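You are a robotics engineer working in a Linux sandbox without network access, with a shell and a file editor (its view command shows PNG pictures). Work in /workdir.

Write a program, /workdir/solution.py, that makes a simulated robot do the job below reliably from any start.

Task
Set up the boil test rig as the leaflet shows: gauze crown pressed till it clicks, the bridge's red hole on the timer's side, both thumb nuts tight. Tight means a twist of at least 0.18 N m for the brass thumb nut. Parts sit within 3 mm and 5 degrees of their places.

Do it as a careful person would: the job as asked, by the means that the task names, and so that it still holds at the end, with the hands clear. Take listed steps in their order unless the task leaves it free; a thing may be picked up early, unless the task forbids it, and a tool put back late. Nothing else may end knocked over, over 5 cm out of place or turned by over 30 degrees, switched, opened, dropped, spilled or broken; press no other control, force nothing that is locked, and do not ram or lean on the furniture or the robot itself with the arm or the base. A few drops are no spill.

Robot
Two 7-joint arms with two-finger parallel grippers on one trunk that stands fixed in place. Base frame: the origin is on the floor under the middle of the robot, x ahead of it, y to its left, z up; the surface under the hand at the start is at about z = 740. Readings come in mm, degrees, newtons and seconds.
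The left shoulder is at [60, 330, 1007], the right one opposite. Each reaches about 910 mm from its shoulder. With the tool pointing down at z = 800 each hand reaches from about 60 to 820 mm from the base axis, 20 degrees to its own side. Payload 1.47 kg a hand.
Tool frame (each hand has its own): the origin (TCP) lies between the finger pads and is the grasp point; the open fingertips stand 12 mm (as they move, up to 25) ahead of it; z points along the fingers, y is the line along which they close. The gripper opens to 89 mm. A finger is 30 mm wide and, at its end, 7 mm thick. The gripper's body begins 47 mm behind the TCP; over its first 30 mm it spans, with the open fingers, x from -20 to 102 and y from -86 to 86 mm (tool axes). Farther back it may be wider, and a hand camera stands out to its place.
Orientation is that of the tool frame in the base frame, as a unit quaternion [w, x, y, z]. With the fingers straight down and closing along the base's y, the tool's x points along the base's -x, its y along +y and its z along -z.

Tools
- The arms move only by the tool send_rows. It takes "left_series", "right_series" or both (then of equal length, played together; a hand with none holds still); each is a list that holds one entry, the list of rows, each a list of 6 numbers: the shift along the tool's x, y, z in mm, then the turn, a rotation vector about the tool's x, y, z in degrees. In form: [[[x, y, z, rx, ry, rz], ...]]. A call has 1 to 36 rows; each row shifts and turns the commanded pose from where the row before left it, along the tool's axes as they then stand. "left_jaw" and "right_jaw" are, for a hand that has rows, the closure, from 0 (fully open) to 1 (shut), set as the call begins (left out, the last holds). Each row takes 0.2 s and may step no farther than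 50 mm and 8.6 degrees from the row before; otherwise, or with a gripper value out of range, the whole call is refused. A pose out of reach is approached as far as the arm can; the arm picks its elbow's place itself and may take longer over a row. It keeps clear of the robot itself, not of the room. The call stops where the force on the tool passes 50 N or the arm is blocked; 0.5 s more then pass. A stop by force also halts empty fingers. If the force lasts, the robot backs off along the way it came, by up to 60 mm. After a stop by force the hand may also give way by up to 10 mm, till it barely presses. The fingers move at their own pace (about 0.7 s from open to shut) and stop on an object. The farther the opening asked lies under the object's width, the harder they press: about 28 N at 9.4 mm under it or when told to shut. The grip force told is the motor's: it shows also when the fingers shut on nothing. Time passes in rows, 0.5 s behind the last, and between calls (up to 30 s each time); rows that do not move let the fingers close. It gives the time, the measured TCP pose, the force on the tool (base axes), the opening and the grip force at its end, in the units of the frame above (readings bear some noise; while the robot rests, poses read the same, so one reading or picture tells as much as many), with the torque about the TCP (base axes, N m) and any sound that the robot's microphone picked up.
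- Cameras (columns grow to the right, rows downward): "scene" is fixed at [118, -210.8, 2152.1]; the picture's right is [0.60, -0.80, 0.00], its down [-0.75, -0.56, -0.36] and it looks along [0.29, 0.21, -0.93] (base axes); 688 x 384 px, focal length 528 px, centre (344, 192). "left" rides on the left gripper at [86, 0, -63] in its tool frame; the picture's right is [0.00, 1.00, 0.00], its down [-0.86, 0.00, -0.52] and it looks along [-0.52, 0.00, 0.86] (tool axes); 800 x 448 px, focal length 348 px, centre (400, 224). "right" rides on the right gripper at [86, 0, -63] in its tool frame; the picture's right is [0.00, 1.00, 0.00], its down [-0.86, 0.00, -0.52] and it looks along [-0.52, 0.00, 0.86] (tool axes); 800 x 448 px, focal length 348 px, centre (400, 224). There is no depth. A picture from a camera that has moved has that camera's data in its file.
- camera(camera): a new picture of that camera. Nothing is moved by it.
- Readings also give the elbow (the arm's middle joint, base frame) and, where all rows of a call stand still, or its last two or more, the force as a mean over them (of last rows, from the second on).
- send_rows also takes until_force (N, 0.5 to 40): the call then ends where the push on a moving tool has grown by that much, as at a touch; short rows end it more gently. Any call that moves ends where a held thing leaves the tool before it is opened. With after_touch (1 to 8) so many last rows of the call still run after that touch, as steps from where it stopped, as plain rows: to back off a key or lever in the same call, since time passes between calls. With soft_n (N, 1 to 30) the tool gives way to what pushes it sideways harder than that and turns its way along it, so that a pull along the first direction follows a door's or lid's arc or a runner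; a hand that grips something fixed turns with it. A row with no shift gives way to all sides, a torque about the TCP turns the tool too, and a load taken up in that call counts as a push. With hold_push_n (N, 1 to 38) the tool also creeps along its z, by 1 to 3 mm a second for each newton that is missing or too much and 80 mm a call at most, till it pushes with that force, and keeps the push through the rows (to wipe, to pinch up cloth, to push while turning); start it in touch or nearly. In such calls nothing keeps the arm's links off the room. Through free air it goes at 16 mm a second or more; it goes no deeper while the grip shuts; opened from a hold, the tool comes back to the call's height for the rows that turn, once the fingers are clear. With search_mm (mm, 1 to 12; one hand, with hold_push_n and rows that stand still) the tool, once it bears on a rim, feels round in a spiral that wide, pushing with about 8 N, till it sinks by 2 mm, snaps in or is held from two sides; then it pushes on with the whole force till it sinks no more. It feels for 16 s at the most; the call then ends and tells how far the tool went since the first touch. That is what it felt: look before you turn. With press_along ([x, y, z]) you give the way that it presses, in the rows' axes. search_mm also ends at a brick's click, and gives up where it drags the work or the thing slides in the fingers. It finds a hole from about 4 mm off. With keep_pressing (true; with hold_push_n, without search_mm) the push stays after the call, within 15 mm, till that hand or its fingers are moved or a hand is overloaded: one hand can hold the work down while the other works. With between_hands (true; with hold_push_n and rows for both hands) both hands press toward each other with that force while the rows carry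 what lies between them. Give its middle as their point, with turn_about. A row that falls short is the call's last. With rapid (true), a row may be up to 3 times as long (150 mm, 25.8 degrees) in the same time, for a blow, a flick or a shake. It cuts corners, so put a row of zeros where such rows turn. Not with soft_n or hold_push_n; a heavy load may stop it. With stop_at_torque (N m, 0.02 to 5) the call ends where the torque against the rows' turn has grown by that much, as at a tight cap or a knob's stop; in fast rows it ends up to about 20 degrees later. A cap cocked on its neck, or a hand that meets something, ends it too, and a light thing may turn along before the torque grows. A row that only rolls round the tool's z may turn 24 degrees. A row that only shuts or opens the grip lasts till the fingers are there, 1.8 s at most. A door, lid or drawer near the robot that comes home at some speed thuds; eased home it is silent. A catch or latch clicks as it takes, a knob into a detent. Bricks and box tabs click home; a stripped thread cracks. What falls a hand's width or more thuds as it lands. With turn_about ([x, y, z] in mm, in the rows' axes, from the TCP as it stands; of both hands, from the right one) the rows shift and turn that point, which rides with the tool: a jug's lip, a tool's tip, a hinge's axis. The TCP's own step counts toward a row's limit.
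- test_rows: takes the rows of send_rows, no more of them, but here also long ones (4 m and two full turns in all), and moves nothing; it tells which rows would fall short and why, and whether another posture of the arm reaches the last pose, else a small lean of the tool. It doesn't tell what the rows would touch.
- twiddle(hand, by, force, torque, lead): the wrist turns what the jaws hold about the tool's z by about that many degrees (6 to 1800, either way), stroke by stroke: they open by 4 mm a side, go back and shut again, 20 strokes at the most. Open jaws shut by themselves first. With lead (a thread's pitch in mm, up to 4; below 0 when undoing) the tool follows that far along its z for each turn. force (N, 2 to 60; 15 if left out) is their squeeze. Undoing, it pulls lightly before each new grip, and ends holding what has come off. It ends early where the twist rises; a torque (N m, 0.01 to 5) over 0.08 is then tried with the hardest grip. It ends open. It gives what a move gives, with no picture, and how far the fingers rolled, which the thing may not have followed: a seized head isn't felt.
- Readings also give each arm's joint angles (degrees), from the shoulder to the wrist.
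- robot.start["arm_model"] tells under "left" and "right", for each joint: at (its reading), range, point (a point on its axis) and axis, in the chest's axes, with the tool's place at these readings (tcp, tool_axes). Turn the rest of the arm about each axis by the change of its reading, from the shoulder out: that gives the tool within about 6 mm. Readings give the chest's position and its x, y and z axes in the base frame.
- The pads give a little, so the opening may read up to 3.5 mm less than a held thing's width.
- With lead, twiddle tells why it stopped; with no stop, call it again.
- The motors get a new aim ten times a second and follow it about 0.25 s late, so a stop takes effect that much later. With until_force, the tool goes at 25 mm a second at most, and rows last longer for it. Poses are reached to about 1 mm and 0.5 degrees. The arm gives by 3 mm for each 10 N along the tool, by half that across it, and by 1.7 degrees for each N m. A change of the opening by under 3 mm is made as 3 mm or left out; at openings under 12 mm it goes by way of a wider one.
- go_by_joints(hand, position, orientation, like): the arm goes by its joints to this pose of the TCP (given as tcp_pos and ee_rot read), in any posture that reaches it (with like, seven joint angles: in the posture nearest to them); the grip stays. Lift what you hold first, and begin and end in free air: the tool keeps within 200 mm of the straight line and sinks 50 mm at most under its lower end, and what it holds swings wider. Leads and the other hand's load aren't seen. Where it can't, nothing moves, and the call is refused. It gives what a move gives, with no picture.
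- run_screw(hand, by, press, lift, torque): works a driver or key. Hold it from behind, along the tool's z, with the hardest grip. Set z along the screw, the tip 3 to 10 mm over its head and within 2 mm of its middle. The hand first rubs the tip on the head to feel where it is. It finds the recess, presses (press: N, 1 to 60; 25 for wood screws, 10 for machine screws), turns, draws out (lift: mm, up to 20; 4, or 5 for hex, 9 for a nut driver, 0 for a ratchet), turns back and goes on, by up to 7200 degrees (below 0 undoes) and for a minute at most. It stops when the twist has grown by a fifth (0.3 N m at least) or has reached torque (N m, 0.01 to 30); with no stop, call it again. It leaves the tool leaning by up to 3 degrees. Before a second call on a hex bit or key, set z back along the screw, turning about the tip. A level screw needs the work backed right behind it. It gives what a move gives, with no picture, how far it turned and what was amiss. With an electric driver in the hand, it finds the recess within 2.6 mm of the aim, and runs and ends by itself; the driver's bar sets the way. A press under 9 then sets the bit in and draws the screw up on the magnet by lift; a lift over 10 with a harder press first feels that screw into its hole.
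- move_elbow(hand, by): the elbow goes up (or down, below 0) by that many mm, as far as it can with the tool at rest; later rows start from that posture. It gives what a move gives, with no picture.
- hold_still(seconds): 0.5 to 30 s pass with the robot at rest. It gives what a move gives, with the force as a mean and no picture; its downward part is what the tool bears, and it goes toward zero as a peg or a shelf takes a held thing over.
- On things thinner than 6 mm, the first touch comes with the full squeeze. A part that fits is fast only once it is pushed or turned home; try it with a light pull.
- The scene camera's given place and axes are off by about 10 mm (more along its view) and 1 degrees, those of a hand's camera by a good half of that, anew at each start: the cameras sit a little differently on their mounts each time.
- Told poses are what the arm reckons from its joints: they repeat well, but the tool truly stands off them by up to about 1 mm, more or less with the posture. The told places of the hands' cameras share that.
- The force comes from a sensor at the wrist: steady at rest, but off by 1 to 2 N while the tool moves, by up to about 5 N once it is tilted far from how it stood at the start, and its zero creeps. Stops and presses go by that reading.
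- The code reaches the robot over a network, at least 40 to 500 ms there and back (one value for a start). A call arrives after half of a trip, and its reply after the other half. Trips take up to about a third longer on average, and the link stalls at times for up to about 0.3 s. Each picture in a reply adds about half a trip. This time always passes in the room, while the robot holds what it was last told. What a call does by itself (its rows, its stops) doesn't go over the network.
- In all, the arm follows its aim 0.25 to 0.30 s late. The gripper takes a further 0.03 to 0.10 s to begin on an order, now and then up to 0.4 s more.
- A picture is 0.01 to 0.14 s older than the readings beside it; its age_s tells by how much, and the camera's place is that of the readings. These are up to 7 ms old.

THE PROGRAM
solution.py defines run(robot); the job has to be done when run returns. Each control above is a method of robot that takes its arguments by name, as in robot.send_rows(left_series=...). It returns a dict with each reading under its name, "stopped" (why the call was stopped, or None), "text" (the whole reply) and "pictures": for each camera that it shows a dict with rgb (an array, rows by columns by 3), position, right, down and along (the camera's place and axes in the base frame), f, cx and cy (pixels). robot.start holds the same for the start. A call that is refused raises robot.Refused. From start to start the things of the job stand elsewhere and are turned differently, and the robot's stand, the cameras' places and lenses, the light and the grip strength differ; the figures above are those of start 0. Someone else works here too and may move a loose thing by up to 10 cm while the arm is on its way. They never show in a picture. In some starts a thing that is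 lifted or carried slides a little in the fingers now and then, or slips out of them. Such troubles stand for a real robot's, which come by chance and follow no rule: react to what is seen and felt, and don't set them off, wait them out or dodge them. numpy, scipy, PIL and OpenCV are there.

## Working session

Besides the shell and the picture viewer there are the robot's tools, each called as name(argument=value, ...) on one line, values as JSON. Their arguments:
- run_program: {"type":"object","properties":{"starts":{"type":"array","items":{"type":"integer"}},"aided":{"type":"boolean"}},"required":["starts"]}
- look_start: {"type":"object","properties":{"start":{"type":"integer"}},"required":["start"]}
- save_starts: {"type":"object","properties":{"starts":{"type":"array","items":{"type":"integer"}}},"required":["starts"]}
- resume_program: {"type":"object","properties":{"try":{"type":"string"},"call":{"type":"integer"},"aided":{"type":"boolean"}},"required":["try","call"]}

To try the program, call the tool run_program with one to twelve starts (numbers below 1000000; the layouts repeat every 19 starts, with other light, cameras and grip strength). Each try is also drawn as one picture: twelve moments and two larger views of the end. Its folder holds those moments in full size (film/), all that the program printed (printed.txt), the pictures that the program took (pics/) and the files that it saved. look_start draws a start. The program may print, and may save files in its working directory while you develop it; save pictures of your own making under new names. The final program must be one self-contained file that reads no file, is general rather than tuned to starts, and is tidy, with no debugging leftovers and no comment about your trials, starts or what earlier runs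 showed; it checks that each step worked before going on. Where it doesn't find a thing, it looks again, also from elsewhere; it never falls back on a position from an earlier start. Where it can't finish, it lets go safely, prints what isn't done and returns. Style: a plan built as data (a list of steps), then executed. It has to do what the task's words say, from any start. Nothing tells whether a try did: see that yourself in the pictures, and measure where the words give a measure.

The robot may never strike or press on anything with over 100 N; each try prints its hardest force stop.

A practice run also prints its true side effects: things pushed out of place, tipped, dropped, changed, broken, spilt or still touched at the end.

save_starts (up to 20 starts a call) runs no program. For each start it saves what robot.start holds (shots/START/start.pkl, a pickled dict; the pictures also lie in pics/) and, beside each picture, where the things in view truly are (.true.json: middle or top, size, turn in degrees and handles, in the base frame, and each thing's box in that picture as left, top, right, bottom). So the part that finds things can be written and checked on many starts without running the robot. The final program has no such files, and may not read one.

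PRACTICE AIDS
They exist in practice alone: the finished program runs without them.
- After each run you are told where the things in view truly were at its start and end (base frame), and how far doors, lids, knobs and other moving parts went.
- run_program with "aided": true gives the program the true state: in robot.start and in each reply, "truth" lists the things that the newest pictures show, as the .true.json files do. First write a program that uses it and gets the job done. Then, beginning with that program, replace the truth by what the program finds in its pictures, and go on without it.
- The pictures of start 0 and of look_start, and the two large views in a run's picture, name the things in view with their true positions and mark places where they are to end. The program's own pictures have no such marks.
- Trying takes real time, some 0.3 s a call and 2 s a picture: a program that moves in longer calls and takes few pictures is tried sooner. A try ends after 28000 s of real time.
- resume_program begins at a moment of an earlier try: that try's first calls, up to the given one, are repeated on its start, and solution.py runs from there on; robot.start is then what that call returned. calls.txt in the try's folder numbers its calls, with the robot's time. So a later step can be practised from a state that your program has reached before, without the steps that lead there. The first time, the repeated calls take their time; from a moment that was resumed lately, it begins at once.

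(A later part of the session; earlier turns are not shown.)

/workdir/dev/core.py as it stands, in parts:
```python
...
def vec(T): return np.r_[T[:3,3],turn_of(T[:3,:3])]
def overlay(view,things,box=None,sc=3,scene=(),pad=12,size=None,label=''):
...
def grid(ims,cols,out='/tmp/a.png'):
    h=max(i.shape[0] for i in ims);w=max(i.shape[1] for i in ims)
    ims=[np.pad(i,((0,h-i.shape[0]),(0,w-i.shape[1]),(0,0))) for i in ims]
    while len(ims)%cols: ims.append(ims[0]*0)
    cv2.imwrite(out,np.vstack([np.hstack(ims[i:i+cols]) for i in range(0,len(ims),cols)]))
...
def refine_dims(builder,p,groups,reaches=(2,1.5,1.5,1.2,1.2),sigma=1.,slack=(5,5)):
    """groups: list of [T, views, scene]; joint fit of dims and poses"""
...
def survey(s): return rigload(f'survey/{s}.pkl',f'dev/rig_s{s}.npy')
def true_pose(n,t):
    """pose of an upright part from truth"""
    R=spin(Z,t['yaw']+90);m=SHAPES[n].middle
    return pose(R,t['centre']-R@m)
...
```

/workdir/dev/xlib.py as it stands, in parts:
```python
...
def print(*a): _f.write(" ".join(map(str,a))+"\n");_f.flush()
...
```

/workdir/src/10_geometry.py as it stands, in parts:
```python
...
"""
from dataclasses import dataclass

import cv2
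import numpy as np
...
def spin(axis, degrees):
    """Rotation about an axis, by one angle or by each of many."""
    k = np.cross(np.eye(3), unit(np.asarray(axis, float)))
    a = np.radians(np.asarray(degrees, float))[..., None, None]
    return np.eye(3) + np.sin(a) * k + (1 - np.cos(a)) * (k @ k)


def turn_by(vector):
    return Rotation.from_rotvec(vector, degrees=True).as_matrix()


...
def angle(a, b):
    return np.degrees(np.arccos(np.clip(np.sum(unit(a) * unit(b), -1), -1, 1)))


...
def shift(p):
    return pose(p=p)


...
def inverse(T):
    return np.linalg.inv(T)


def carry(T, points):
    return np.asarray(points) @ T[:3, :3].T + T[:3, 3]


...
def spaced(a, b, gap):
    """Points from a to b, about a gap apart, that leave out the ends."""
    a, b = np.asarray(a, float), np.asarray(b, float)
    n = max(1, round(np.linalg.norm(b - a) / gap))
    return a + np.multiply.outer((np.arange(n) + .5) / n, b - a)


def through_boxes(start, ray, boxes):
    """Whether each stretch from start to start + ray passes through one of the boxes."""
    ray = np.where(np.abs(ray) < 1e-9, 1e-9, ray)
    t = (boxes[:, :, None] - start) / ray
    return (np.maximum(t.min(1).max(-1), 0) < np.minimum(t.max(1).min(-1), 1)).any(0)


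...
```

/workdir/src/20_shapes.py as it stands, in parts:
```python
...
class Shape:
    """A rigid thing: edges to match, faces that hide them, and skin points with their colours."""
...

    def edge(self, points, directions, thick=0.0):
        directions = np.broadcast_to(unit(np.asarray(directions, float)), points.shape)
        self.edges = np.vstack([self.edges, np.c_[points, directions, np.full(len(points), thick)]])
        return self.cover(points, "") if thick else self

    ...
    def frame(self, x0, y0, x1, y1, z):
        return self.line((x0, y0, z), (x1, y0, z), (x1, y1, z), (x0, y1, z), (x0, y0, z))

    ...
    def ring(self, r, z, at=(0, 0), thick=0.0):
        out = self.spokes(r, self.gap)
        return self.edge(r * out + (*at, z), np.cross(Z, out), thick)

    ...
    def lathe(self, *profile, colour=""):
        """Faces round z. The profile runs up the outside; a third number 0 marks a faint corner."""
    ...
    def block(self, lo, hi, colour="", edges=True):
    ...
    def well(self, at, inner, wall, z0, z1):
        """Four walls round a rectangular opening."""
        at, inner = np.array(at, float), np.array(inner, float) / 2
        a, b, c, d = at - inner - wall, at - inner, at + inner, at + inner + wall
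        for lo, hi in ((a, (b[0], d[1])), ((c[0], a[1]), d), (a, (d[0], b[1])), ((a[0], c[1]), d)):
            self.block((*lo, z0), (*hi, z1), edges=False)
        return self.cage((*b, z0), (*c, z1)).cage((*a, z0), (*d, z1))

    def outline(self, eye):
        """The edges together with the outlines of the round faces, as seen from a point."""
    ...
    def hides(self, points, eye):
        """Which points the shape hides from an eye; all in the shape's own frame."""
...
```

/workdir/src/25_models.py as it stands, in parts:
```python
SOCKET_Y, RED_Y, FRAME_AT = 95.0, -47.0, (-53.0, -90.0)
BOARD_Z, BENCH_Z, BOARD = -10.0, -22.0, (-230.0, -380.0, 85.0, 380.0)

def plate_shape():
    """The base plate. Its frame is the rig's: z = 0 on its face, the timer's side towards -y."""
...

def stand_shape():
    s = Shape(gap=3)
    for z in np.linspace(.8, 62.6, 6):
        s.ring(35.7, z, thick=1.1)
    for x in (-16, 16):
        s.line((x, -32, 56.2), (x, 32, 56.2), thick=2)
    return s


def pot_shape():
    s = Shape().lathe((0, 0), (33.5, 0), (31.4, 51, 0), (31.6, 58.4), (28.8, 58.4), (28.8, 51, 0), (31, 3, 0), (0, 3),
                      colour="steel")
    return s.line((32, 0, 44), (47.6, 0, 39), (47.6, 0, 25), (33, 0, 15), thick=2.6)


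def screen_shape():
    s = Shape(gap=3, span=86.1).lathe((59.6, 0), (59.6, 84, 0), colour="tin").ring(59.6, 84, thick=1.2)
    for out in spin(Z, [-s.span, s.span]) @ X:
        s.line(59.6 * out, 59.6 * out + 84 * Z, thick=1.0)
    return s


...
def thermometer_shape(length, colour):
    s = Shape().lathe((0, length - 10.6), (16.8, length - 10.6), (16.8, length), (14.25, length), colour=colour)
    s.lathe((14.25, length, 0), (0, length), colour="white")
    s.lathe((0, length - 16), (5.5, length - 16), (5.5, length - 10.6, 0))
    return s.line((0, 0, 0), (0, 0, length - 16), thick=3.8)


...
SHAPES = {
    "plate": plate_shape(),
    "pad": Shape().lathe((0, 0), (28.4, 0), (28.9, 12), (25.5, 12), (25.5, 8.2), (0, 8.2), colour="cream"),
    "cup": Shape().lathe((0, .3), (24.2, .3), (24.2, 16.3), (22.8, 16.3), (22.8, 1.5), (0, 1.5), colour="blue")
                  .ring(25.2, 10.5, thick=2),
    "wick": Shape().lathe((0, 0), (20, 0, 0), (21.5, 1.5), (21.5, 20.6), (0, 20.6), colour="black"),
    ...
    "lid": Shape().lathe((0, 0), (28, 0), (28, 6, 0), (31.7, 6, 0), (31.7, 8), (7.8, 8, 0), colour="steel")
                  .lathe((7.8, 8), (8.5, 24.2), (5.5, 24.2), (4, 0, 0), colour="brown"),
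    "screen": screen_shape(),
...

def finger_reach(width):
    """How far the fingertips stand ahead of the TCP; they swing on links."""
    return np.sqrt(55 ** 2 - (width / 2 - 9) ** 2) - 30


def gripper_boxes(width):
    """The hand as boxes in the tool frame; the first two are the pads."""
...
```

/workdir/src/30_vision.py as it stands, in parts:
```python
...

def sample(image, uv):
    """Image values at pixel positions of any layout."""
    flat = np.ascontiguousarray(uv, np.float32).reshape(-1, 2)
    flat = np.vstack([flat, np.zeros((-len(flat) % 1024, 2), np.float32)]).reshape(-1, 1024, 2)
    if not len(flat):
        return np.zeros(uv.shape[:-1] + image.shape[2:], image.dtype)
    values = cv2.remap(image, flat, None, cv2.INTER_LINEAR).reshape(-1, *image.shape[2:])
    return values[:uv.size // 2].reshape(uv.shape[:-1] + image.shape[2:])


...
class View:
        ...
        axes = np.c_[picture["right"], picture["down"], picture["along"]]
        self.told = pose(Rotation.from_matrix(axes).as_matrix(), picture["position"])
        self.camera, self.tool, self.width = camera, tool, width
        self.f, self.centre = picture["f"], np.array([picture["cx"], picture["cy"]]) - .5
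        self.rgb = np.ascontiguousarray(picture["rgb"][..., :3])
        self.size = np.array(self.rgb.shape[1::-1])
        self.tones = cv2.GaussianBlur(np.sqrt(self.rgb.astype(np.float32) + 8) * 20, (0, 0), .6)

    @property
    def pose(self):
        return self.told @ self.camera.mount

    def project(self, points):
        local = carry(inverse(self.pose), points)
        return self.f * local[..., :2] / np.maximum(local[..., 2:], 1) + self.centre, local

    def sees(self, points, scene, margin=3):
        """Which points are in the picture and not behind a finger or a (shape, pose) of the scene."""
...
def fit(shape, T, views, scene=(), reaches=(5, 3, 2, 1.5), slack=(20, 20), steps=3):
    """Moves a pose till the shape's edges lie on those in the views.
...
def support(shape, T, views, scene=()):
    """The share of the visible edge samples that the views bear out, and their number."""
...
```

View /tmp/a.png

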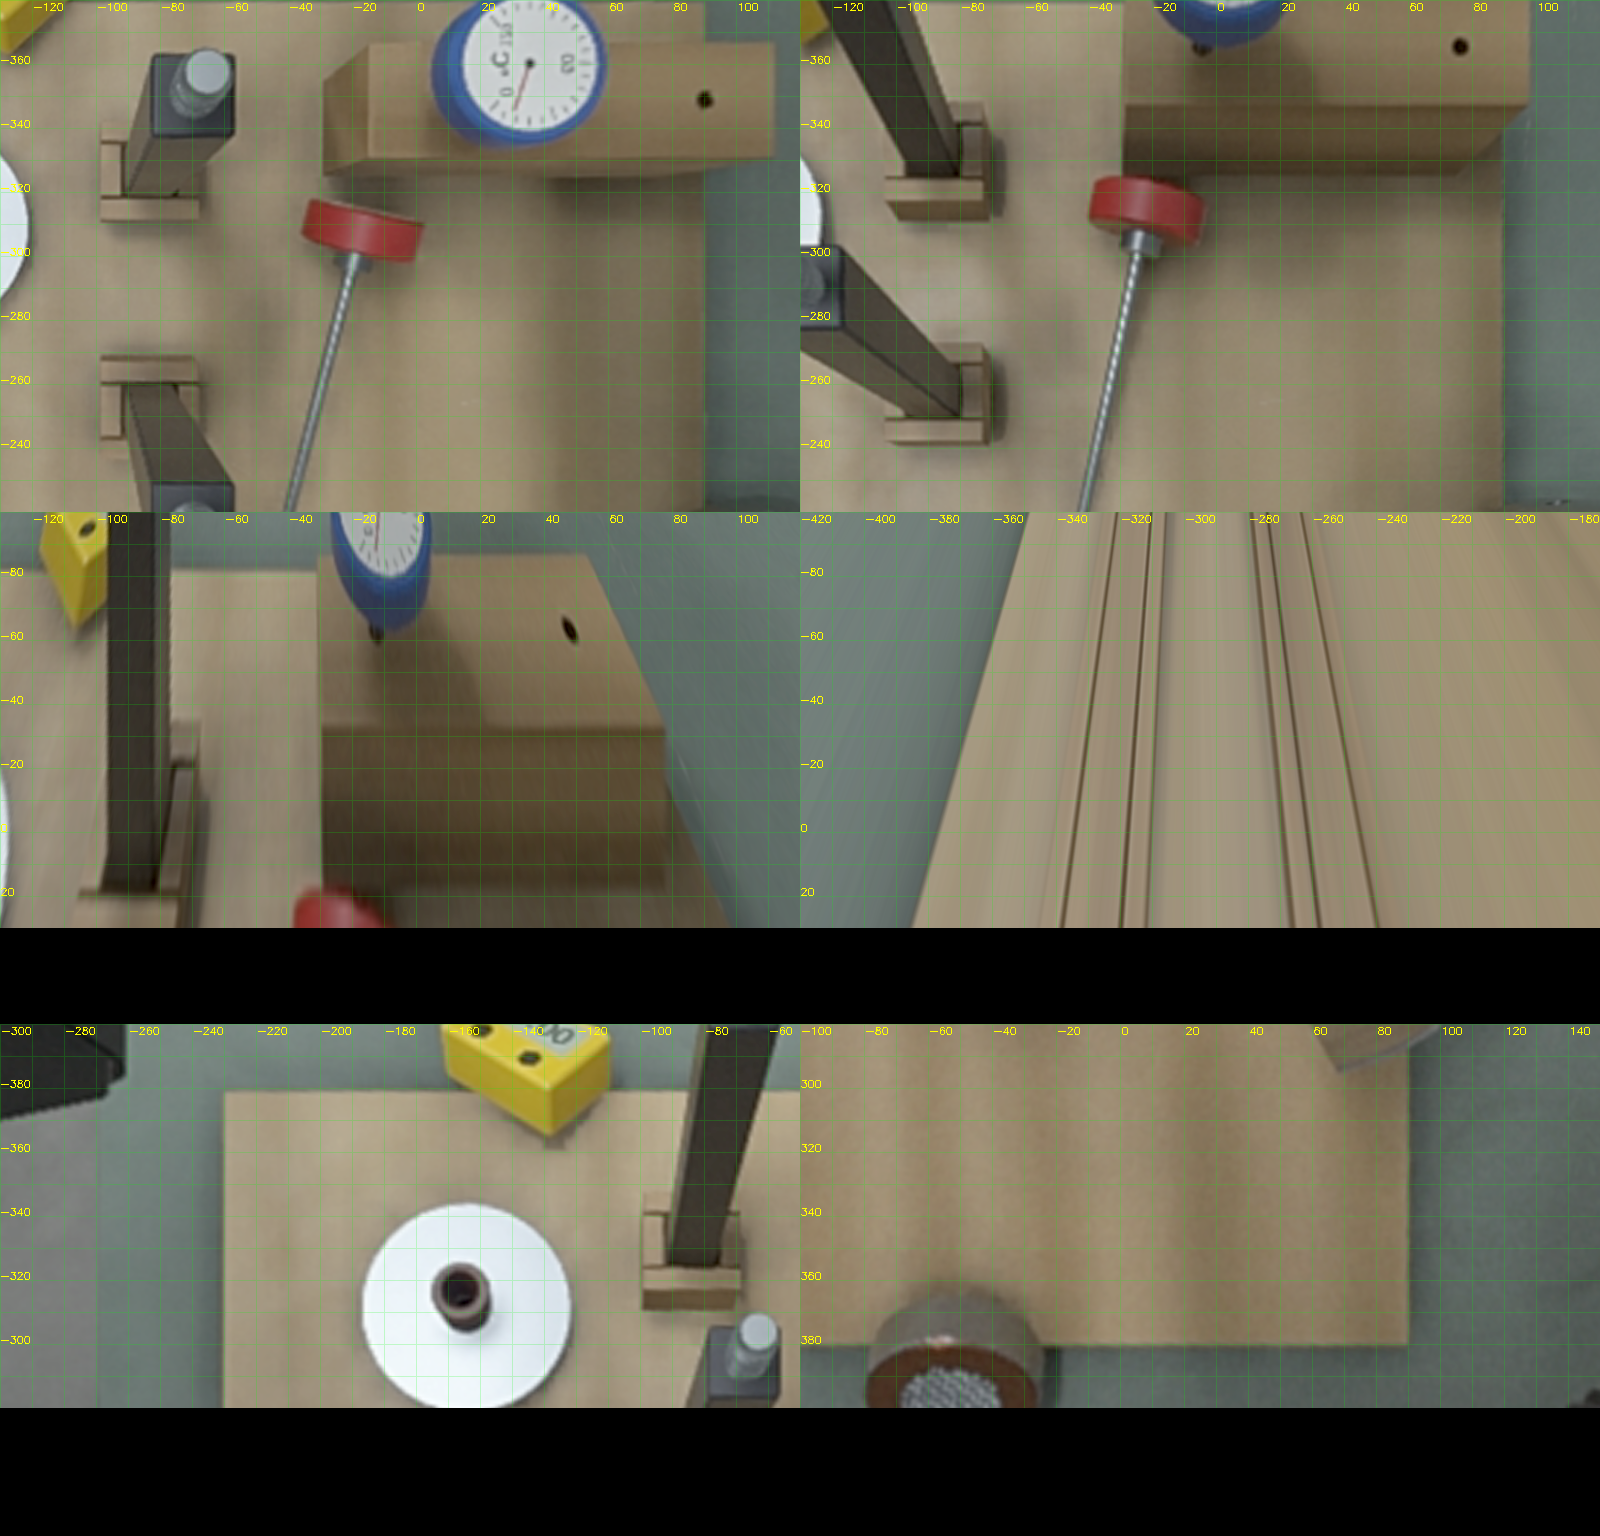

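```bash
cd /workdir && cat > /tmp/v.py <<'E'
exec(open('dev/core.py').read())
def fix(x0,x1,y0,y1,h,hx0,hx1,hy,hr,a,hh,b):
    s=Shape().block((x0,y0,-10),(x1,y1,h)).ring(hr,h,(hx0,hy)).ring(hr,h,(hx1,hy))
    for y in (-255,-325): s.block((-85-a,y-a,-10),(-85+a,y+a,hh)).frame(-85-b,y-b,-85+b,y+b,hh)
    return s
G=[];C={}
for s in range(19):
    vs,tr=survey(s)
    if s%2==0: G.append([np.eye(4),[v for v in vs[6:11]],[(SHAPES['post'],shift([-85,y,-10])) for y in(-255,-325)]])
    g=np.stack(np.meshgrid(np.arange(-220,85,5),np.arange(-370,370,5),[-10]),-1).reshape(-1,3);g=g[(abs(g[:,1])>135)|(g[:,0]<-160)]
    for h,i in(('left',0),('right',1)):
        v=vs[i];wood=np.median(sample(v.rgb,v.project(g[v.sees(g,())])[0]),0)
        for v in vs:
            if v.hand!=h or v.name!='board':continue
            def add(k,P,scene=()):
                c=np.log((sample(v.rgb,v.project(P[v.sees(P,scene)])[0])+6.)/(wood+6))
                if len(c)>5: C.setdefault(k,[]).append(np.c_[c[:,0]-c[:,1],c[:,2]-c[:,1],c.mean(1)][::max(1,len(c)//30)])
            add('wood',g);add('bench',g[g[:,1]>330]+[0,110,-12]);add('plate',SHAPES['plate'].skin[SHAPES['plate'].skin[:,2]==0])
            for n,t in tr:
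                if n in SHAPES and t['tilt']<=1 and t['foot_top_z'][0]==752:
                    sh=SHAPES[n];T=true_pose(n,t)
                    for p in set(sh.paint)-{''}: add(n+' '+p,carry(T,sh.skin[sh.paint==p]),[(sh,T)])
for k in sorted(C): print(k.ljust(14),*[np.percentile(np.vstack(C[k])[:,i],[10,25,50,75,90]) for i in range(3)])
p=dict(x0=-29,x1=79,y0=-355,y1=-325,h=35,hx0=-9,hx1=58,hy=-340,hr=2.2,a=14,hh=10,b=8)
for i in range(2):p=refine_dims(fix,p,G,reaches=(4,3,3,2,2,1.5),slack=(.1,.01))
grid([overlay(G[k][1][i],[(fix(**p),G[k][0])],size=500,scene=G[k][2]) for k,i in((0,2),(1,3),(3,0))],3)
E
python3 /tmp/v.py
```

```text
bench          [-0.3  -0.29 -0.28 -0.27 -0.27] [0.21 0.22 0.23 0.24 0.25] [-0.5  -0.4  -0.29 -0.22 -0.17]
blue blue      [-0.58 -0.48 -0.37 -0.25 -0.13] [0.43 0.59 0.73 0.81 0.86] [-0.71 -0.56 -0.31 -0.16 -0.03]
blue white     [-0.18 -0.17 -0.17 -0.16 -0.15] [0.27 0.28 0.29 0.31 0.33] [0.45 0.55 0.64 0.74 0.79]
bridge blue    [-0.65 -0.62 -0.57 -0.51 -0.48] [0.78 0.81 0.85 0.88 0.89] [-0.38 -0.31 -0.22 -0.14 -0.08]
bridge red     [0.73 0.79 0.88 0.94 0.99] [0.26 0.27 0.29 0.3  0.32] [-0.53 -0.46 -0.36 -0.28 -0.17]
crown brown    [0.17 0.24 0.28 0.31 0.33] [-0.19 -0.14 -0.09 -0.04  0.02] [-1.07 -0.94 -0.67 -0.23  0.13]
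cup blue       [-0.86 -0.66 -0.49 -0.32 -0.18] [0.38 0.8  0.99 1.11 1.29] [-1.63 -1.17 -0.86 -0.62 -0.28]
lid brown      [-0.16 -0.08  0.03  0.14  0.27] [0.08 0.17 0.26 0.32 0.35] [-1.82 -1.32 -0.84 -0.24  0.07]
lid steel      [-0.21 -0.2  -0.19 -0.17 -0.15] [0.26 0.28 0.32 0.33 0.34] [0.18 0.36 0.54 0.68 0.78]
nut brass      [-0.04  0.04  0.08  0.15  0.23] [-0.83 -0.55 -0.44 -0.3  -0.12] [-1.07 -0.76 -0.47 -0.06  0.26]
pad cream      [-0.13 -0.13 -0.11 -0.09 -0.04] [0.07 0.13 0.17 0.19 0.2 ] [-0.57 -0.12  0.26  0.38  0.44]
plate          [-0.21 -0.2  -0.19 -0.18 -0.16] [0.28 0.3  0.32 0.34 0.35] [-0.7  -0.36 -0.12  0.13  0.42]
post black     [-0.08 -0.04 -0.02  0.01  0.05] [-0.01  0.05  0.09  0.14  0.21] [-1.23 -1.07 -0.85 -0.57 -0.36]
pot steel      [-0.29 -0.26 -0.14 -0.04 -0.02] [0.   0.03 0.21 0.36 0.39] [-0.82 -0.56 -0.39 -0.17  0.22]
red red        [-0.01  0.24  0.65  0.86  0.96] [0.   0.1  0.22 0.25 0.28] [-1.03 -0.74 -0.52 -0.36 -0.16]
red white      [-0.17 -0.17 -0.16 -0.14 -0.05] [0.27 0.28 0.29 0.29 0.3 ] [0.19 0.37 0.48 0.55 0.63]
screen tin     [-0.11 -0.04 -0.01  0.    0.02] [-0.03 -0.    0.02  0.07  0.2 ] [-0.79 -0.64 -0.47 -0.33 -0.21]
timer yellow   [-0.22 -0.1  -0.01  0.06  0.1 ] [-1.15 -0.87 -0.52 -0.06  0.21] [-0.74 -0.5  -0.08  0.2   0.37]
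wick black     [-0.19 -0.17 -0.15 -0.05 -0.01] [0.06 0.16 0.29 0.32 0.34] [-1.9  -1.39 -1.02 -0.89 -0.75]
wood           [-0.05 -0.03 -0.02 -0.    0.02] [-0.03  0.    0.04  0.08  0.13] [-0.42 -0.12  0.04  0.15  0.24]
support 0.610 {'x0': -30.05, 'x1': 74.67, 'y0': -354.78, 'y1': -325.16, 'h': 39.94, 'hx0': -10.2, 'hx1': 56.82, 'hy': -339.96, 'hr': 1.92, 'a': 14.22, 'hh': 10.0, 'b': 8.46}
support 0.613 {'x0': -30.07, 'x1': 74.57, 'y0': -354.75, 'y1': -325.13, 'h': 39.75, 'hx0': -10.21, 'hx1': 56.75, 'hy': -339.94, 'hr': 1.92, 'a': 14.24, 'hh': 9.73, 'b': 8.46}
```

View /tmp/a.png

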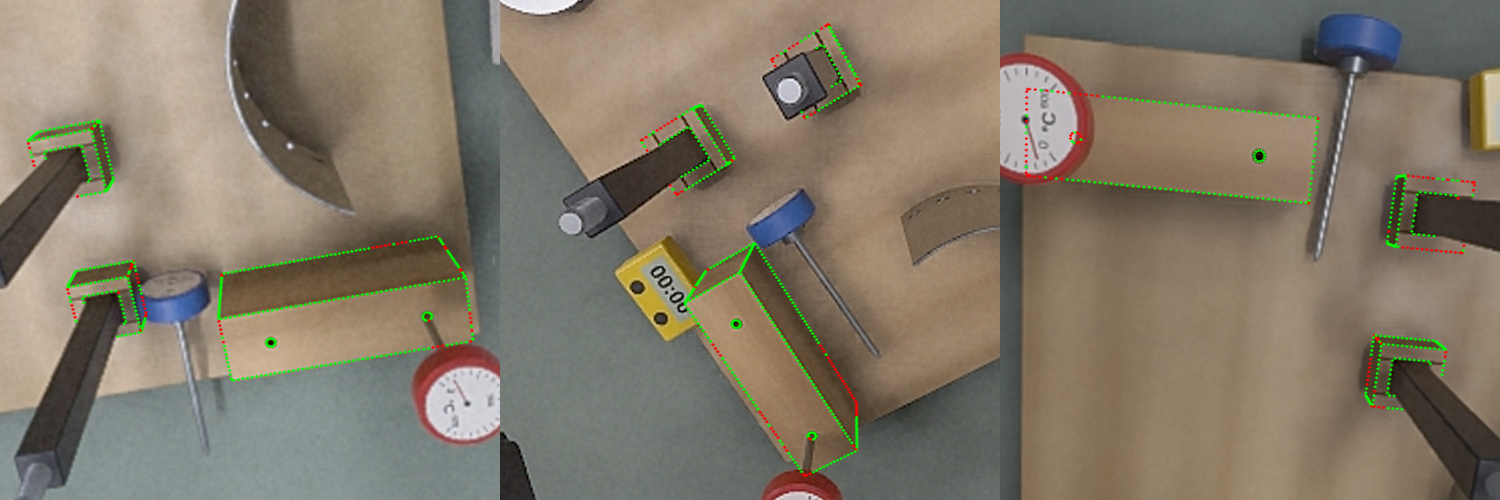

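```bash
cd /workdir && python3 - <<'E'
s=open('src/25_models.py').read()
s=s.replace("BOARD_Z, BENCH_Z, BOARD = -10.0, -22.0, (-230.0, -380.0, 85.0, 380.0)","""BOARD_Z, BENCH_Z, BOARD = -10.0, -22.0, np.array([(-230.0, -380.0), (90.0, 380.0)])

# Colours against the board's wood, as logarithms of red / green, blue / green and brightness: middle, spread.
PAINTS = {
    "blue": ((-.55, .9, -.6), (.3, .3, 1.2)), "red": ((.8, .25, -.5), (.3, .2, 1.2)),
    "brown": ((.28, -.05, -.8), (.11, .22, .7)), "brass": ((.09, -.5, -.3), (.14, .25, 1.2)),
    "yellow": ((.02, -.9, -.2), (.18, .4, 1.2)), "cream": ((-.11, .16, .25), (.05, .07, .5)),
    "steel": ((-.18, .32, .3), (.06, .09, .7)), "black": ((-.1, .2, -1.3), (.15, .2, .45)),
}""")
s=s.replace('''def stand_shape''','''def board_shape():
    """What is fixed to the board: the strips round the plate, the thermometers' rack and the posts' holders."""
    s = Shape(gap=3).well((0, 0), (152, 242), 8, BOARD_Z, -2).block((-30, -355, BOARD_Z), (75, -325, 40))
    for y in (-255, -325):
        s.well((-85, y), (17, 17), 5.7, BOARD_Z, 10)
    return s


def leaflet_shape():
    """The card that leans behind the board; upright, with the printed side towards -x."""
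    return Shape(gap=6).block((0, -210, 0), (2, 210, 297), "steel")


def stand_shape''')
s=s.replace('colour="white"','colour="steel"').replace(', colour="tin"','').replace("""(31, 3, 0), (0, 3),
                      colour="steel")""","""(31, 3, 0))
    s.lathe((31, 3, 0), (0, 3), colour="steel")""").replace('(4, 0, 0), colour="brown")','(4, 0, 0))')
s=s.replace('''    "plate": plate_shape(),
''','''    "plate": plate_shape(),
    "board": board_shape(),
    "leaflet": leaflet_shape(),
''')
s=s.replace('''def finger_reach''','''# How each thing can rest, as tilts about its y, and the turn about its z after which it looks the same (0: any).
RESTS = {
    "plate": ((0,), 360), "leaflet": ((30,), 360), "pad": ((0, 180), 0), "cup": ((0, 180, 90), 0),
    "wick": ((0, 90), 0), "crown": ((0, 180), 0), "stand": ((0, 180, 90), 180), "pot": ((0, 180), 360),
    "lid": ((0, 147), 0), "screen": ((0, 90, -90, 180), 360), "post": ((0, 90), 90), "bridge": ((0, 180), 360),
    "nut": ((0, 180), 0), "blue": ((0, 90, 80, 180), 0), "red": ((0, 90, 82, 180), 0), "timer": ((0, 180, 90), 360),
}


def ground(points):
    """Height of the bench, the board or the plate under points."""
    xy = points[..., :2]
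    height = np.where(((xy > BOARD[0]) & (xy < BOARD[1])).all(-1), BOARD_Z, BENCH_Z)
    return np.where((np.abs(xy) < (75, 120)).all(-1), 0, height)


def finger_reach''')
open('src/25_models.py','w').write(s)
s=open('src/20_shapes.py').read()
s=s.replace("    @property\n","    @cached_property\n")
s=s.replace('''    def edge(self''','''    @cached_property
    def hull(self):
        return scattered(self.skin, 64)

    @cached_property
    def looks(self):
        """For each of the BEARINGS, a few samples to look for: point, direction and paint (-1 for an edge)."""
        table, paints = [], np.array([list(PAINTS).index(p) if p else -1 for p in self.paint])
        spots = np.c_[self.skin, 0 * self.skin, paints][paints >= 0]
        spots = spots[::len(spots) // 200 + 1]
        for eye in self.middle + 330 * BEARINGS:
            edges = self.outline(eye)
            edges[:, 6] = -1
            edges, shown = (rows[~self.hides(rows[:, :3], eye)] for rows in (edges, spots))
            rows = np.resize(scattered(edges, 48), (48, 7))
            if len(shown) > len(spots) / 10:
                rows[3::4] = np.resize(scattered(shown, 12), (12, 7))
            table.append(rows)
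        return np.array(table, np.float32)

    def edge(self''')
open('src/20_shapes.py','w').write(s)
s=open('src/10_geometry.py').read()
s=s.replace("from dataclasses import dataclass\n","from dataclasses import dataclass\nfrom functools import cached_property\n")
s=s.replace('''def through_boxes''','''def scattered(rows, count):
    """Up to so many of the rows, whose points lie far apart; the first ones lie farthest."""
    picks, gap = [], np.linalg.norm(rows[:, :3] - rows[:, :3].mean(0), axis=1) + 1e3
    for _ in range(min(count, len(rows))):
        picks.append(gap.argmax())
        gap = np.minimum(gap, np.linalg.norm(rows[:, :3] - rows[picks[-1], :3], axis=1))
    return rows[picks]


def sphere(count):
    """Directions spread evenly all round."""
    z, a = spaced(-1, 1, 2 / count), np.arange(count) * np.pi * (3 - 5 ** .5)
    return np.c_[np.sqrt(1 - z * z) * np.cos(a), np.sqrt(1 - z * z) * np.sin(a), z]


BEARINGS = sphere(120)


def through_boxes''')
open('src/10_geometry.py','w').write(s)
s=open('src/30_vision.py').read()
s=s.replace('''    def project(self''','''    @cached_property
    def cues(self):
        """Half-size maps of edges in eight directions and of the paints, from blurred to sharp."""
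        dx, dy = (cv2.Sobel(self.tones, -1, *order, scale=1 / 8) for order in ((1, 0), (0, 1)))
        power, double = (dx * dx + dy * dy).sum(-1), ((dx + 1j * dy) ** 2).sum(-1)
        maps = [np.maximum((double * np.exp(-2j * np.pi * k / 8)).real, 0) ** 3 / (power + 10) ** 3 for k in range(8)]
        maps = [cv2.dilate(cv2.blur(m.astype(np.float32), (2, 2)), np.ones((2, 2)))[1::2, 1::2] for m in maps]
        logs = np.log((cv2.resize(self.rgb, None, fx=.5, fy=.5, interpolation=cv2.INTER_AREA) + 6.) / (self.camera.wood + 6))
        colour = logs @ np.array([[1, -1, 0], [0, -1, 1], [1 / 3] * 3]).T
        paints = [np.exp(-(((colour - middle) / spread) ** 2).sum(-1) / 2) for middle, spread in PAINTS.values()]
        covered = np.zeros(maps[0].shape, np.uint8)
        for box in gripper_boxes(self.width)[:8]:
            corners = np.stack(np.meshgrid(*box.T), -1).reshape(-1, 3)
            cv2.fillConvexPoly(covered, cv2.convexHull((self.project(carry(self.tool, corners))[0] / 2).astype(int)), 1)
        levels = []
        for size in (5, 3, 1):
            edges = np.array([cv2.GaussianBlur(cv2.dilate(m, np.ones((size, size))), (0, 0), .3 + .25 * size) for m in maps])
            level = (100 * np.vstack([edges - .7 * edges.mean(0), .8 * np.array(paints)])).astype(np.int8)
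            level[:, covered > 0] = UNSEEN
            levels.append(np.pad(level, ((0, 0), (1, 1), (1, 1)), constant_values=UNSEEN))
        return levels

    def project(self''')
s=s.replace("def sample(","UNSEEN = -128\n\n\ndef sample(")
open('src/30_vision.py','w').write(s)
E
cat > src/35_search.py <<'E'


def rate(shape, poses, views, level, samples=48):
    """How well each of many poses suits the views' cues."""
    total, count = np.zeros((2, len(poses)))
    for view in views:
        cues = view.cues[level]
        middles, local = view.project(poses[:, :3, :3] @ shape.middle + poses[:, :3, 3])
        border = view.f * shape.radius / np.maximum(local[:, 2:], 1) / 2
        shown = np.flatnonzero(((middles > -border) & (middles < view.size + border)).all(1) & (local[:, 2] > 40))
        for part in np.array_split(shown, len(shown) * samples // 50000 + 1):
            M = (inverse(view.pose) @ poses[part]).astype(np.float32)
            bearing = -np.einsum("nij,ni->nj", M[:, :3, :3], local[part]) @ BEARINGS.T
            rows = shape.looks[bearing.argmax(1), :samples].transpose(0, 2, 1)
            p, d = M[:, :3, :3] @ rows[:, :3] + M[:, :3, 3:], M[:, :3, :3] @ rows[:, 3:6]
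            x, y = p[:, 0] / np.maximum(p[:, 2], 1), p[:, 1] / np.maximum(p[:, 2], 1)
            way = (np.arctan2(d[:, 1] - y * d[:, 2], d[:, 0] - x * d[:, 2]) * (8 / np.pi) + 12.5).astype(np.int32) & 7
            channel = np.where(rows[:, 6] < 0, way, 8 + rows[:, 6].astype(np.int32))
            u, v = (np.clip(a * (view.f / 2) + (c / 2 + 1.25), 0, n - 1).astype(np.int32)
                    for a, c, n in zip((x, y), view.centre.tolist(), cues.shape[:0:-1]))
            values = cues.ravel()[(channel * cues.shape[1] + v) * cues.shape[2] + u]
            total[part] += np.where(values == UNSEEN, 0, values).sum(1) / samples
            count[part] += (values != UNSEEN).mean(1)
    return total / (count + .7) / 100


def settle(shape, poses):
    """Lowers or raises poses till they touch the ground."""
    points = shape.hull @ poses[:, :3, :3].transpose(0, 2, 1) + poses[:, None, :3, 3]
    return shift(np.outer((ground(points) - points[..., 2]).max(1), Z)) @ poses


def guesses(name, spots, tilts):
    """Poses in which a thing can rest with its middle over the spots, flat or over the board's edge."""
    shape, period = SHAPES[name], RESTS[name][1]
    spots = np.c_[spots, np.zeros(len(spots))]
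    sides = np.c_[BOARD[0] - spots[:, :2], spots[:, :2] - BOARD[1]]
    for tilt in tilts:
        span = period if tilt in (0, 180) else 360
        yaws = spaced(0, span, np.degrees(min(11 / shape.radius, .35))) if span else np.zeros(1)
        flat = spin(Z, yaws) @ spin(Y, tilt)
        cases = [(flat, spots, ground(spots))]
        for side, outward in enumerate((-X, -Y, X, Y)):
            near = spots[(sides.argmax(1) == side) & (np.abs(sides[:, side]) < .7 * shape.radius)]
            cases += [(spin(np.cross(Z, outward), lean) @ flat, near, BENCH_Z) for lean in (12, 26)]
        for R, at, floor in cases:
            low = ((shape.hull - shape.middle) @ R[:, 2].T).min(0)
            middles = at[:, None] + np.multiply.outer(np.reshape(floor, (-1, 1)) - low, Z)
            yield pose(R, middles - R @ shape.middle).reshape(-1, 4, 4)


def leaders(shape, poses, scores, count, gap):
    """The best poses, no two of which are alike."""
    order = np.argsort(-scores)[:60 * count]
    poses = poses[order]
    keys = np.c_[poses[:, :3, :3] @ shape.middle + poses[:, :3, 3], poses[:, :3, 2] * 15, poses[:, :3, 0] * shape.radius / 4]
    tree, free, picks = cKDTree(keys), np.ones(len(keys), bool), []
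    while free.any() and len(picks) < count:
        picks.append(free.argmax())
        free[tree.query_ball_point(keys[picks[-1]], gap)] = False
    return poses[picks]


def climb(shape, poses, views, grounded=True):
    """Shakes rough poses towards better ones, and keeps the best few."""
    dice = np.random.default_rng(0)
    for level, stray, tries, count in ((0, 4, 12, 150), (1, 3, 24, 60), (1, 2, 30, 30), (2, 1.5, 40, 16), (2, 1, 40, 8)):
        middles = (poses[:, :3, :3] @ shape.middle + poses[:, :3, 3])[:, None]
        shake = dice.normal(0, stray, (len(poses), tries, 6)) * dice.random((len(poses), tries, 1)) ** .5
        shake[:, 0] = 0
        R = turn_by(np.degrees(shake[..., 3:] / shape.radius).reshape(-1, 3)).reshape(len(poses), tries, 3, 3)
        trials = (shift(middles + shake[..., :3]) @ pose(R) @ shift(-middles) @ poses[:, None]).reshape(-1, 4, 4)
        if grounded and level < 2:
            trials = settle(shape, trials)
        scores = rate(shape, trials, views, level).reshape(-1, tries)
        best = trials.reshape(-1, tries, 4, 4)[np.arange(len(poses)), scores.argmax(1)]
        poses = leaders(shape, best, scores.max(1), count, 2 * stray + 4)
    return poses


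def search(name, views, spots, tilts, scene=()):
    """Looks for a thing resting over any of the spots. Gives (score, pose) pairs, best first."""
    shape, kept = SHAPES[name], []
    for poses in guesses(name, spots, tilts):
        kept.append(poses[np.argsort(-rate(shape, poses, views, 0, 12))[:len(poses) // 25 + 200]])
    poses = np.vstack(kept)
    poses = climb(shape, leaders(shape, poses, rate(shape, poses, views, 0), 400, 10), views)
    fitted = [fit(shape, T, views, scene, (3, 2, 1.5), (3, 4), 2) for T in poses]
    return sorted(((belief(shape, T, views, scene), T) for T in fitted), key=lambda pair: -pair[0])


def belief(shape, T, views, scene=()):
    """How well the views bear out a pose, by edges and colours."""
    return (support(shape, T, views, scene)[0] + rate(shape, T[None], views, 2)[0]) / 2
E
cat >> dev/core.py <<'E'
def set_wood(vs):
    g=np.stack(np.meshgrid(np.arange(-220,85,5),np.arange(-370,370,5),[-10]),-1).reshape(-1,3);g=g[(abs(g[:,1])>135)|(g[:,0]<-160)]
    for v in vs[:2]: v.camera.wood=np.median(sample(v.rgb,v.project(g[v.sees(g,())])[0]),0)
E
cat > dev/det.py <<'E'
exec(open('dev/core.py').read())
spots=np.stack(np.meshgrid(np.arange(-290,180,8),np.arange(-470,471,8)),-1).reshape(-1,2)
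names=sys.argv[2:] or [n for n in RESTS if n not in('plate','leaflet')]
for s in eval(sys.argv[1]):
    vs,tr=survey(s);set_wood(vs);V=[v for v in vs if v.name=='board'];out={}
    t=time.time();[v.cues for v in V];print('== start',s,'cues %.1f'%(time.time()-t))
    for n in names:
        t=time.time();sh=SHAPES[n];res=search(n,V,spots,RESTS[n][0],[(SHAPES['board'],np.eye(4))]);out[n]=res
        T_=[x for m,x in tr if m==n];txt=[];seen=[]
        for sc,T in res:
            c=carry(T,sh.middle)
            if any(np.linalg.norm(c-x)<12 for x in seen):continue
            seen.append(c);d=[np.linalg.norm(c-x['centre']) for x in T_];k=np.argmin(d)
            txt.append('%.2f[%.1f t%d/%d]'%(sc,d[k],angle(T[:3,2],Z),T_[k]['tilt']) if d[k]<12 else '%.2f(%d,%d)'%(sc,c[0],c[1]))
        print(n.ljust(7),'%.1fs'%(time.time()-t),*txt[:len(T_)+2],flush=True)
    pickle.dump(out,open(f'/tmp/det{s}.pkl','wb'))
E
python3 dev/det.py "[1]"
```

```text
== start 1 cues 1.3
pad     0.9s 0.57[0.3 t21/21] 0.40(-131,188)
cup     1.6s 0.53[1.2 t151/26] 0.34(-235,126) 0.31(8,456)
wick    1.4s 0.56[0.5 t32/34] 0.45(-203,385) 0.29(-69,0)
crown   0.8s 0.58[0.6 t3/0] 0.33(-235,123) 0.28(-203,384)
stand   3.8s 0.47[0.7 t0/0]
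pot     4.1s 0.50(-254,-172) 0.47(-242,-173)
lid     1.6s 0.60[1.1 t1/0] 0.43(170,9) 0.42(171,23)
screen  13.7s 0.49[3.3 t91/90] 0.38(-8,26) 0.36(4,-27) 0.35(-9,-26)
post    5.1s 0.53[0.5 t0/0] 0.52[0.6 t0/0] 0.34(-81,-20) 0.33(-82,-44)
bridge  13.1s 0.65[0.4 t0/0] 0.56(-130,13) 0.55(-130,-19)
nut     0.7s 0.59[1.4 t2/0] 0.51[0.4 t0/0] 0.27(-201,-362)
blue    4.2s 0.47[1.6 t88/90] 0.39(-37,-354) 0.32(33,-269)
red     5.5s 0.47[1.5 t87/88] 0.40(-54,-294) 0.30(24,-124)
timer   3.4s 0.52[0.5 t0/0] 0.34(-130,-25)
```

```bash
cd /workdir && python3 - <<'E'
s=open('src/30_vision.py').read()
a=s.index("        covered = np.zeros");b=s.index("    def project(self")
s=s[:a]+'''        levels = []
        for size in (5, 3, 1):
            edges = np.array([cv2.GaussianBlur(cv2.dilate(m, np.ones((size, size))), (0, 0), .3 + .25 * size) for m in maps])
            levels.append((100 * np.vstack([edges - .7 * edges.mean(0), .8 * np.array(paints)])).astype(np.int8))
        return levels

    def unexplained(self, scene):
        """Half-size map of what shows neither the fingers nor a thing of the scene."""
        known = np.zeros(self.size[::-1] // 2, np.uint8)
        for shape, T in scene:
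            uv = (self.project(carry(T, shape.skin))[0] / 2).round().astype(int)
            known[tuple(np.clip(uv, 0, self.size // 2 - 1).T[::-1])] = 1
        known = cv2.morphologyEx(cv2.dilate(known, np.ones((3, 3))), cv2.MORPH_CLOSE, np.ones((5, 5)))
        for box in gripper_boxes(self.width)[:8]:
            corners = np.stack(np.meshgrid(*box.T), -1).reshape(-1, 3)
            cv2.fillConvexPoly(known, cv2.convexHull((self.project(carry(self.tool, corners))[0] / 2).astype(int)), 1)
        return np.pad(known[1:-1, 1:-1] == 0, 1)

'''+s[b:]
s=s.replace("UNSEEN = -128\n\n\n","")
open('src/30_vision.py','w').write(s)
E
cat > src/35_search.py <<'E'


# ---------------------------------------------------------------- searching

def middles_of(shape, poses):
    return poses[..., :3, :3] @ shape.middle + poses[..., :3, 3]


def settle(shape, poses):
    """Lowers or raises poses till they touch the ground."""
    points = shape.hull @ poses[:, :3, :3].transpose(0, 2, 1) + poses[:, None, :3, 3]
    return shift(np.outer((ground(points) - points[..., 2]).max(1), Z)) @ poses


def spots_in(lo, hi, gap=8):
    return np.stack(np.meshgrid(*(spaced(a, b, gap) for a, b in zip(lo, hi))), -1).reshape(-1, len(lo))


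def guesses(name, spots, tilts):
    """Poses in which a thing can rest with its middle over the spots, flat or over the board's edge."""
    shape, period = SHAPES[name], RESTS[name][1]
    spots = np.c_[spots, np.zeros(len(spots))]
    sides = np.c_[BOARD[0] - spots[:, :2], spots[:, :2] - BOARD[1]]
    for tilt in tilts:
        span = period if tilt in (0, 180) else 360
        yaws = spaced(0, span, np.degrees(min(12 / shape.radius, .35))) if span else np.zeros(1)
        flat = spin(Z, yaws) @ spin(Y, tilt)
        cases = [(flat, spots, ground(spots))]
        for side, outward in enumerate((-X, -Y, X, Y)):
            near = spots[(sides.argmax(1) == side) & (np.abs(sides[:, side]) < .7 * shape.radius)]
            cases += [(spin(np.cross(Z, outward), lean) @ flat, near, BENCH_Z) for lean in (12, 26)]
        for R, at, floor in cases:
            low = ((shape.hull - shape.middle) @ R[:, 2].T).min(0)
            middles = at[:, None] + np.multiply.outer(np.reshape(floor, (-1, 1)) - low, Z)
            yield pose(R, middles - R @ shape.middle).reshape(-1, 4, 4)


class Search:
    """Looks for a shape in some views, leaving aside what the things of a scene explain."""

    def __init__(self, shape, views, scene=()):
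        self.shape, self.views, self.scene = shape, views, scene
        self.masks = [view.unexplained(scene) for view in views]

    def rate(self, poses, level, samples=48):
        """How well each of many poses suits the views' cues."""
        total, count = np.zeros((2, len(poses)))
        for view, mask in zip(self.views, self.masks):
            middles, local = view.project(middles_of(self.shape, poses))
            border = view.f * self.shape.radius / np.maximum(local[:, 2:], 1) / 2
            shown = np.flatnonzero(((middles > -border) & (middles < view.size + border)).all(1) & (local[:, 2] > 40))
            for part in np.array_split(shown, len(shown) * samples // 50000 + 1):
                M = (inverse(view.pose) @ poses[part]).astype(np.float32)
                bearing = -np.einsum("nij,ni->nj", M[:, :3, :3], local[part]) @ BEARINGS.T
                rows = self.shape.looks[bearing.argmax(1), :samples].transpose(0, 2, 1)
                p, d = M[:, :3, :3] @ rows[:, :3] + M[:, :3, 3:], M[:, :3, :3] @ rows[:, 3:6]
                x, y = p[:, 0] / np.maximum(p[:, 2], 1), p[:, 1] / np.maximum(p[:, 2], 1)
                way = np.arctan2(d[:, 1] - y * d[:, 2], d[:, 0] - x * d[:, 2]) * (8 / np.pi) + 12.5
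                channel = np.where(rows[:, 6] < 0, way.astype(np.int32) % 8, 8 + rows[:, 6].astype(np.int32))
                u, v = (np.clip(a * (view.f / 2) + (c / 2 + .25), 0, n - 1).astype(np.int32)
                        for a, c, n in zip((x, y), view.centre.tolist(), mask.shape[::-1]))
                pixel = v * mask.shape[1] + u
                usable = mask.ravel()[pixel]
                total[part] += (view.cues[level].ravel()[channel * mask.size + pixel] * usable).mean(1)
                count[part] += usable.mean(1)
        return total / (count + .12 * len(self.views) ** .7) / 100

    def leaders(self, poses, scores, count, gap):
        """The best poses, no two of which are alike."""
        poses = poses[np.argsort(-scores)[:60 * count]]
        keys = np.c_[middles_of(self.shape, poses), poses[:, :3, 2] * 15, poses[:, :3, 0] * self.shape.radius / 4]
        tree, free, picks = cKDTree(keys), np.ones(len(keys), bool), []
        while free.any() and len(picks) < count:
            picks.append(free.argmax())
            free[tree.query_ball_point(keys[picks[-1]], gap)] = False
        return poses[picks]

    def climb(self, poses, grounded):
        """Shakes rough poses towards better ones, and keeps the best few."""
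        dice = np.random.default_rng(0)
        for level, stray, tries, count in ((0, 4, 12, 120), (1, 3, 24, 50), (1, 2, 30, 24), (2, 1.5, 40, 12), (2, 1, 40, 6)):
            middles = middles_of(self.shape, poses)[:, None]
            shake = dice.normal(0, stray, (len(poses), tries, 6)) * dice.random((len(poses), tries, 1)) ** .5
            shake[:, 0] = 0
            R = turn_by(np.degrees(shake[..., 3:] / self.shape.radius).reshape(-1, 3)).reshape(-1, tries, 3, 3)
            trials = (shift(middles + shake[..., :3]) @ pose(R) @ shift(-middles) @ poses[:, None]).reshape(-1, 4, 4)
            if grounded and level < 2:
                trials = settle(self.shape, trials)
            scores = self.rate(trials, level).reshape(-1, tries)
            best = trials.reshape(-1, tries, 4, 4)[np.arange(len(poses)), scores.argmax(1)]
            poses = self.leaders(best, scores.max(1), count, 2 * stray + 4)
        return poses

    def belief(self, T):
        """How well the views bear out a pose, by edges and colours."""
        return (support(self.shape, T, self.views, self.scene)[0] + self.rate(T[None], 2)[0]) / 2

    def best(self, batches, grounded=True):
        """The best pose that grows out of batches of rough ones, with the belief in it."""
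        poses = np.vstack([poses[np.argsort(-self.rate(poses, 0, 12))[:len(poses) // 25 + 200]] for poses in batches])
        poses = self.climb(self.leaders(poses, self.rate(poses, 0), 300, 10), grounded)
        fitted = [fit(self.shape, T, self.views, self.scene, (3, 2, 1.5), (3, 4), 2) for T in poses]
        return max(((T, self.belief(T)) for T in fitted), key=lambda pair: pair[1])
E
cat > dev/det.py <<'E'
exec(open('dev/core.py').read())
spots=spots_in((-290,-470),(180,470))
names=sys.argv[2:] or 'bridge post post timer nut nut cup wick crown lid pad blue red pot stand screen screen leaflet'.split()
for s in eval(sys.argv[1]):
    vs,tr=survey(s);set_wood(vs);V=[v for v in vs if v.name=='board'];out=[];scene=[(SHAPES[k],np.eye(4)) for k in('board','plate')];txt=[];t=time.time()
    for n in names:
        sh=SHAPES[n];tilts=RESTS[n][0][:4 if n in('blue','red','screen') else 1]
        if n=='leaflet': T,b=Search(sh,[v for v in vs if v.name!='board'],scene).best([pose(spin(Z,np.arange(-30,31,2))[:,None]@spin(Y,30),np.c_[spots_in((100,-120),(260,120)),np.full(600,-22)]).reshape(-1,4,4)],False)
        else: T,b=Search(sh,V,scene).best(guesses(n,spots,tilts))
        out.append((n,T,b));scene.append((sh,T));T_=[x for m,x in tr if m==n]
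        if n=='leaflet': txt.append(f'leaflet {b:.2f} {vec(T).round()}');continue
        c=carry(T,sh.middle);d=[np.linalg.norm(c-x['centre']) for x in T_];k=np.argmin(d);tl=angle(T[:3,2],Z);ok=d[k]<(4.5 if n in('screen','pot') else 3) and abs(tl-T_[k]['tilt'])<4.5
        if ok and n in('pot','timer','bridge','screen','stand','post') and T_[k]['tilt']<3: ok=abs((np.degrees(np.arctan2(T[1,0],T[0,0]))-90-T_[k]['yaw']+RESTS[n][1]/2)%RESTS[n][1]-RESTS[n][1]/2)<5
        txt.append('%s %.2f'%(n[:3],b)+('' if ok else '[d%.1f t%d/%d @%d,%d]'%(d[k],tl,T_[k]['tilt'],c[0],c[1])))
    print(s,'%ds'%(time.time()-t),*txt,flush=True)
    pickle.dump(out,open(f'/tmp/det{s}.pkl','wb'))
E
export OMP_NUM_THREADS=1 OPENBLAS_NUM_THREADS=1; (python3 dev/det.py "range(0,19,2)" > /tmp/d0 2>&1 &  python3 dev/det.py "range(1,19,2)" > /tmp/d1 2>&1; wait); cat /tmp/d0 /tmp/d1
```

```text
Still running in the background as job /tmp/bash_jobs.1000/11ce33a924f8 (pid 2741).
```

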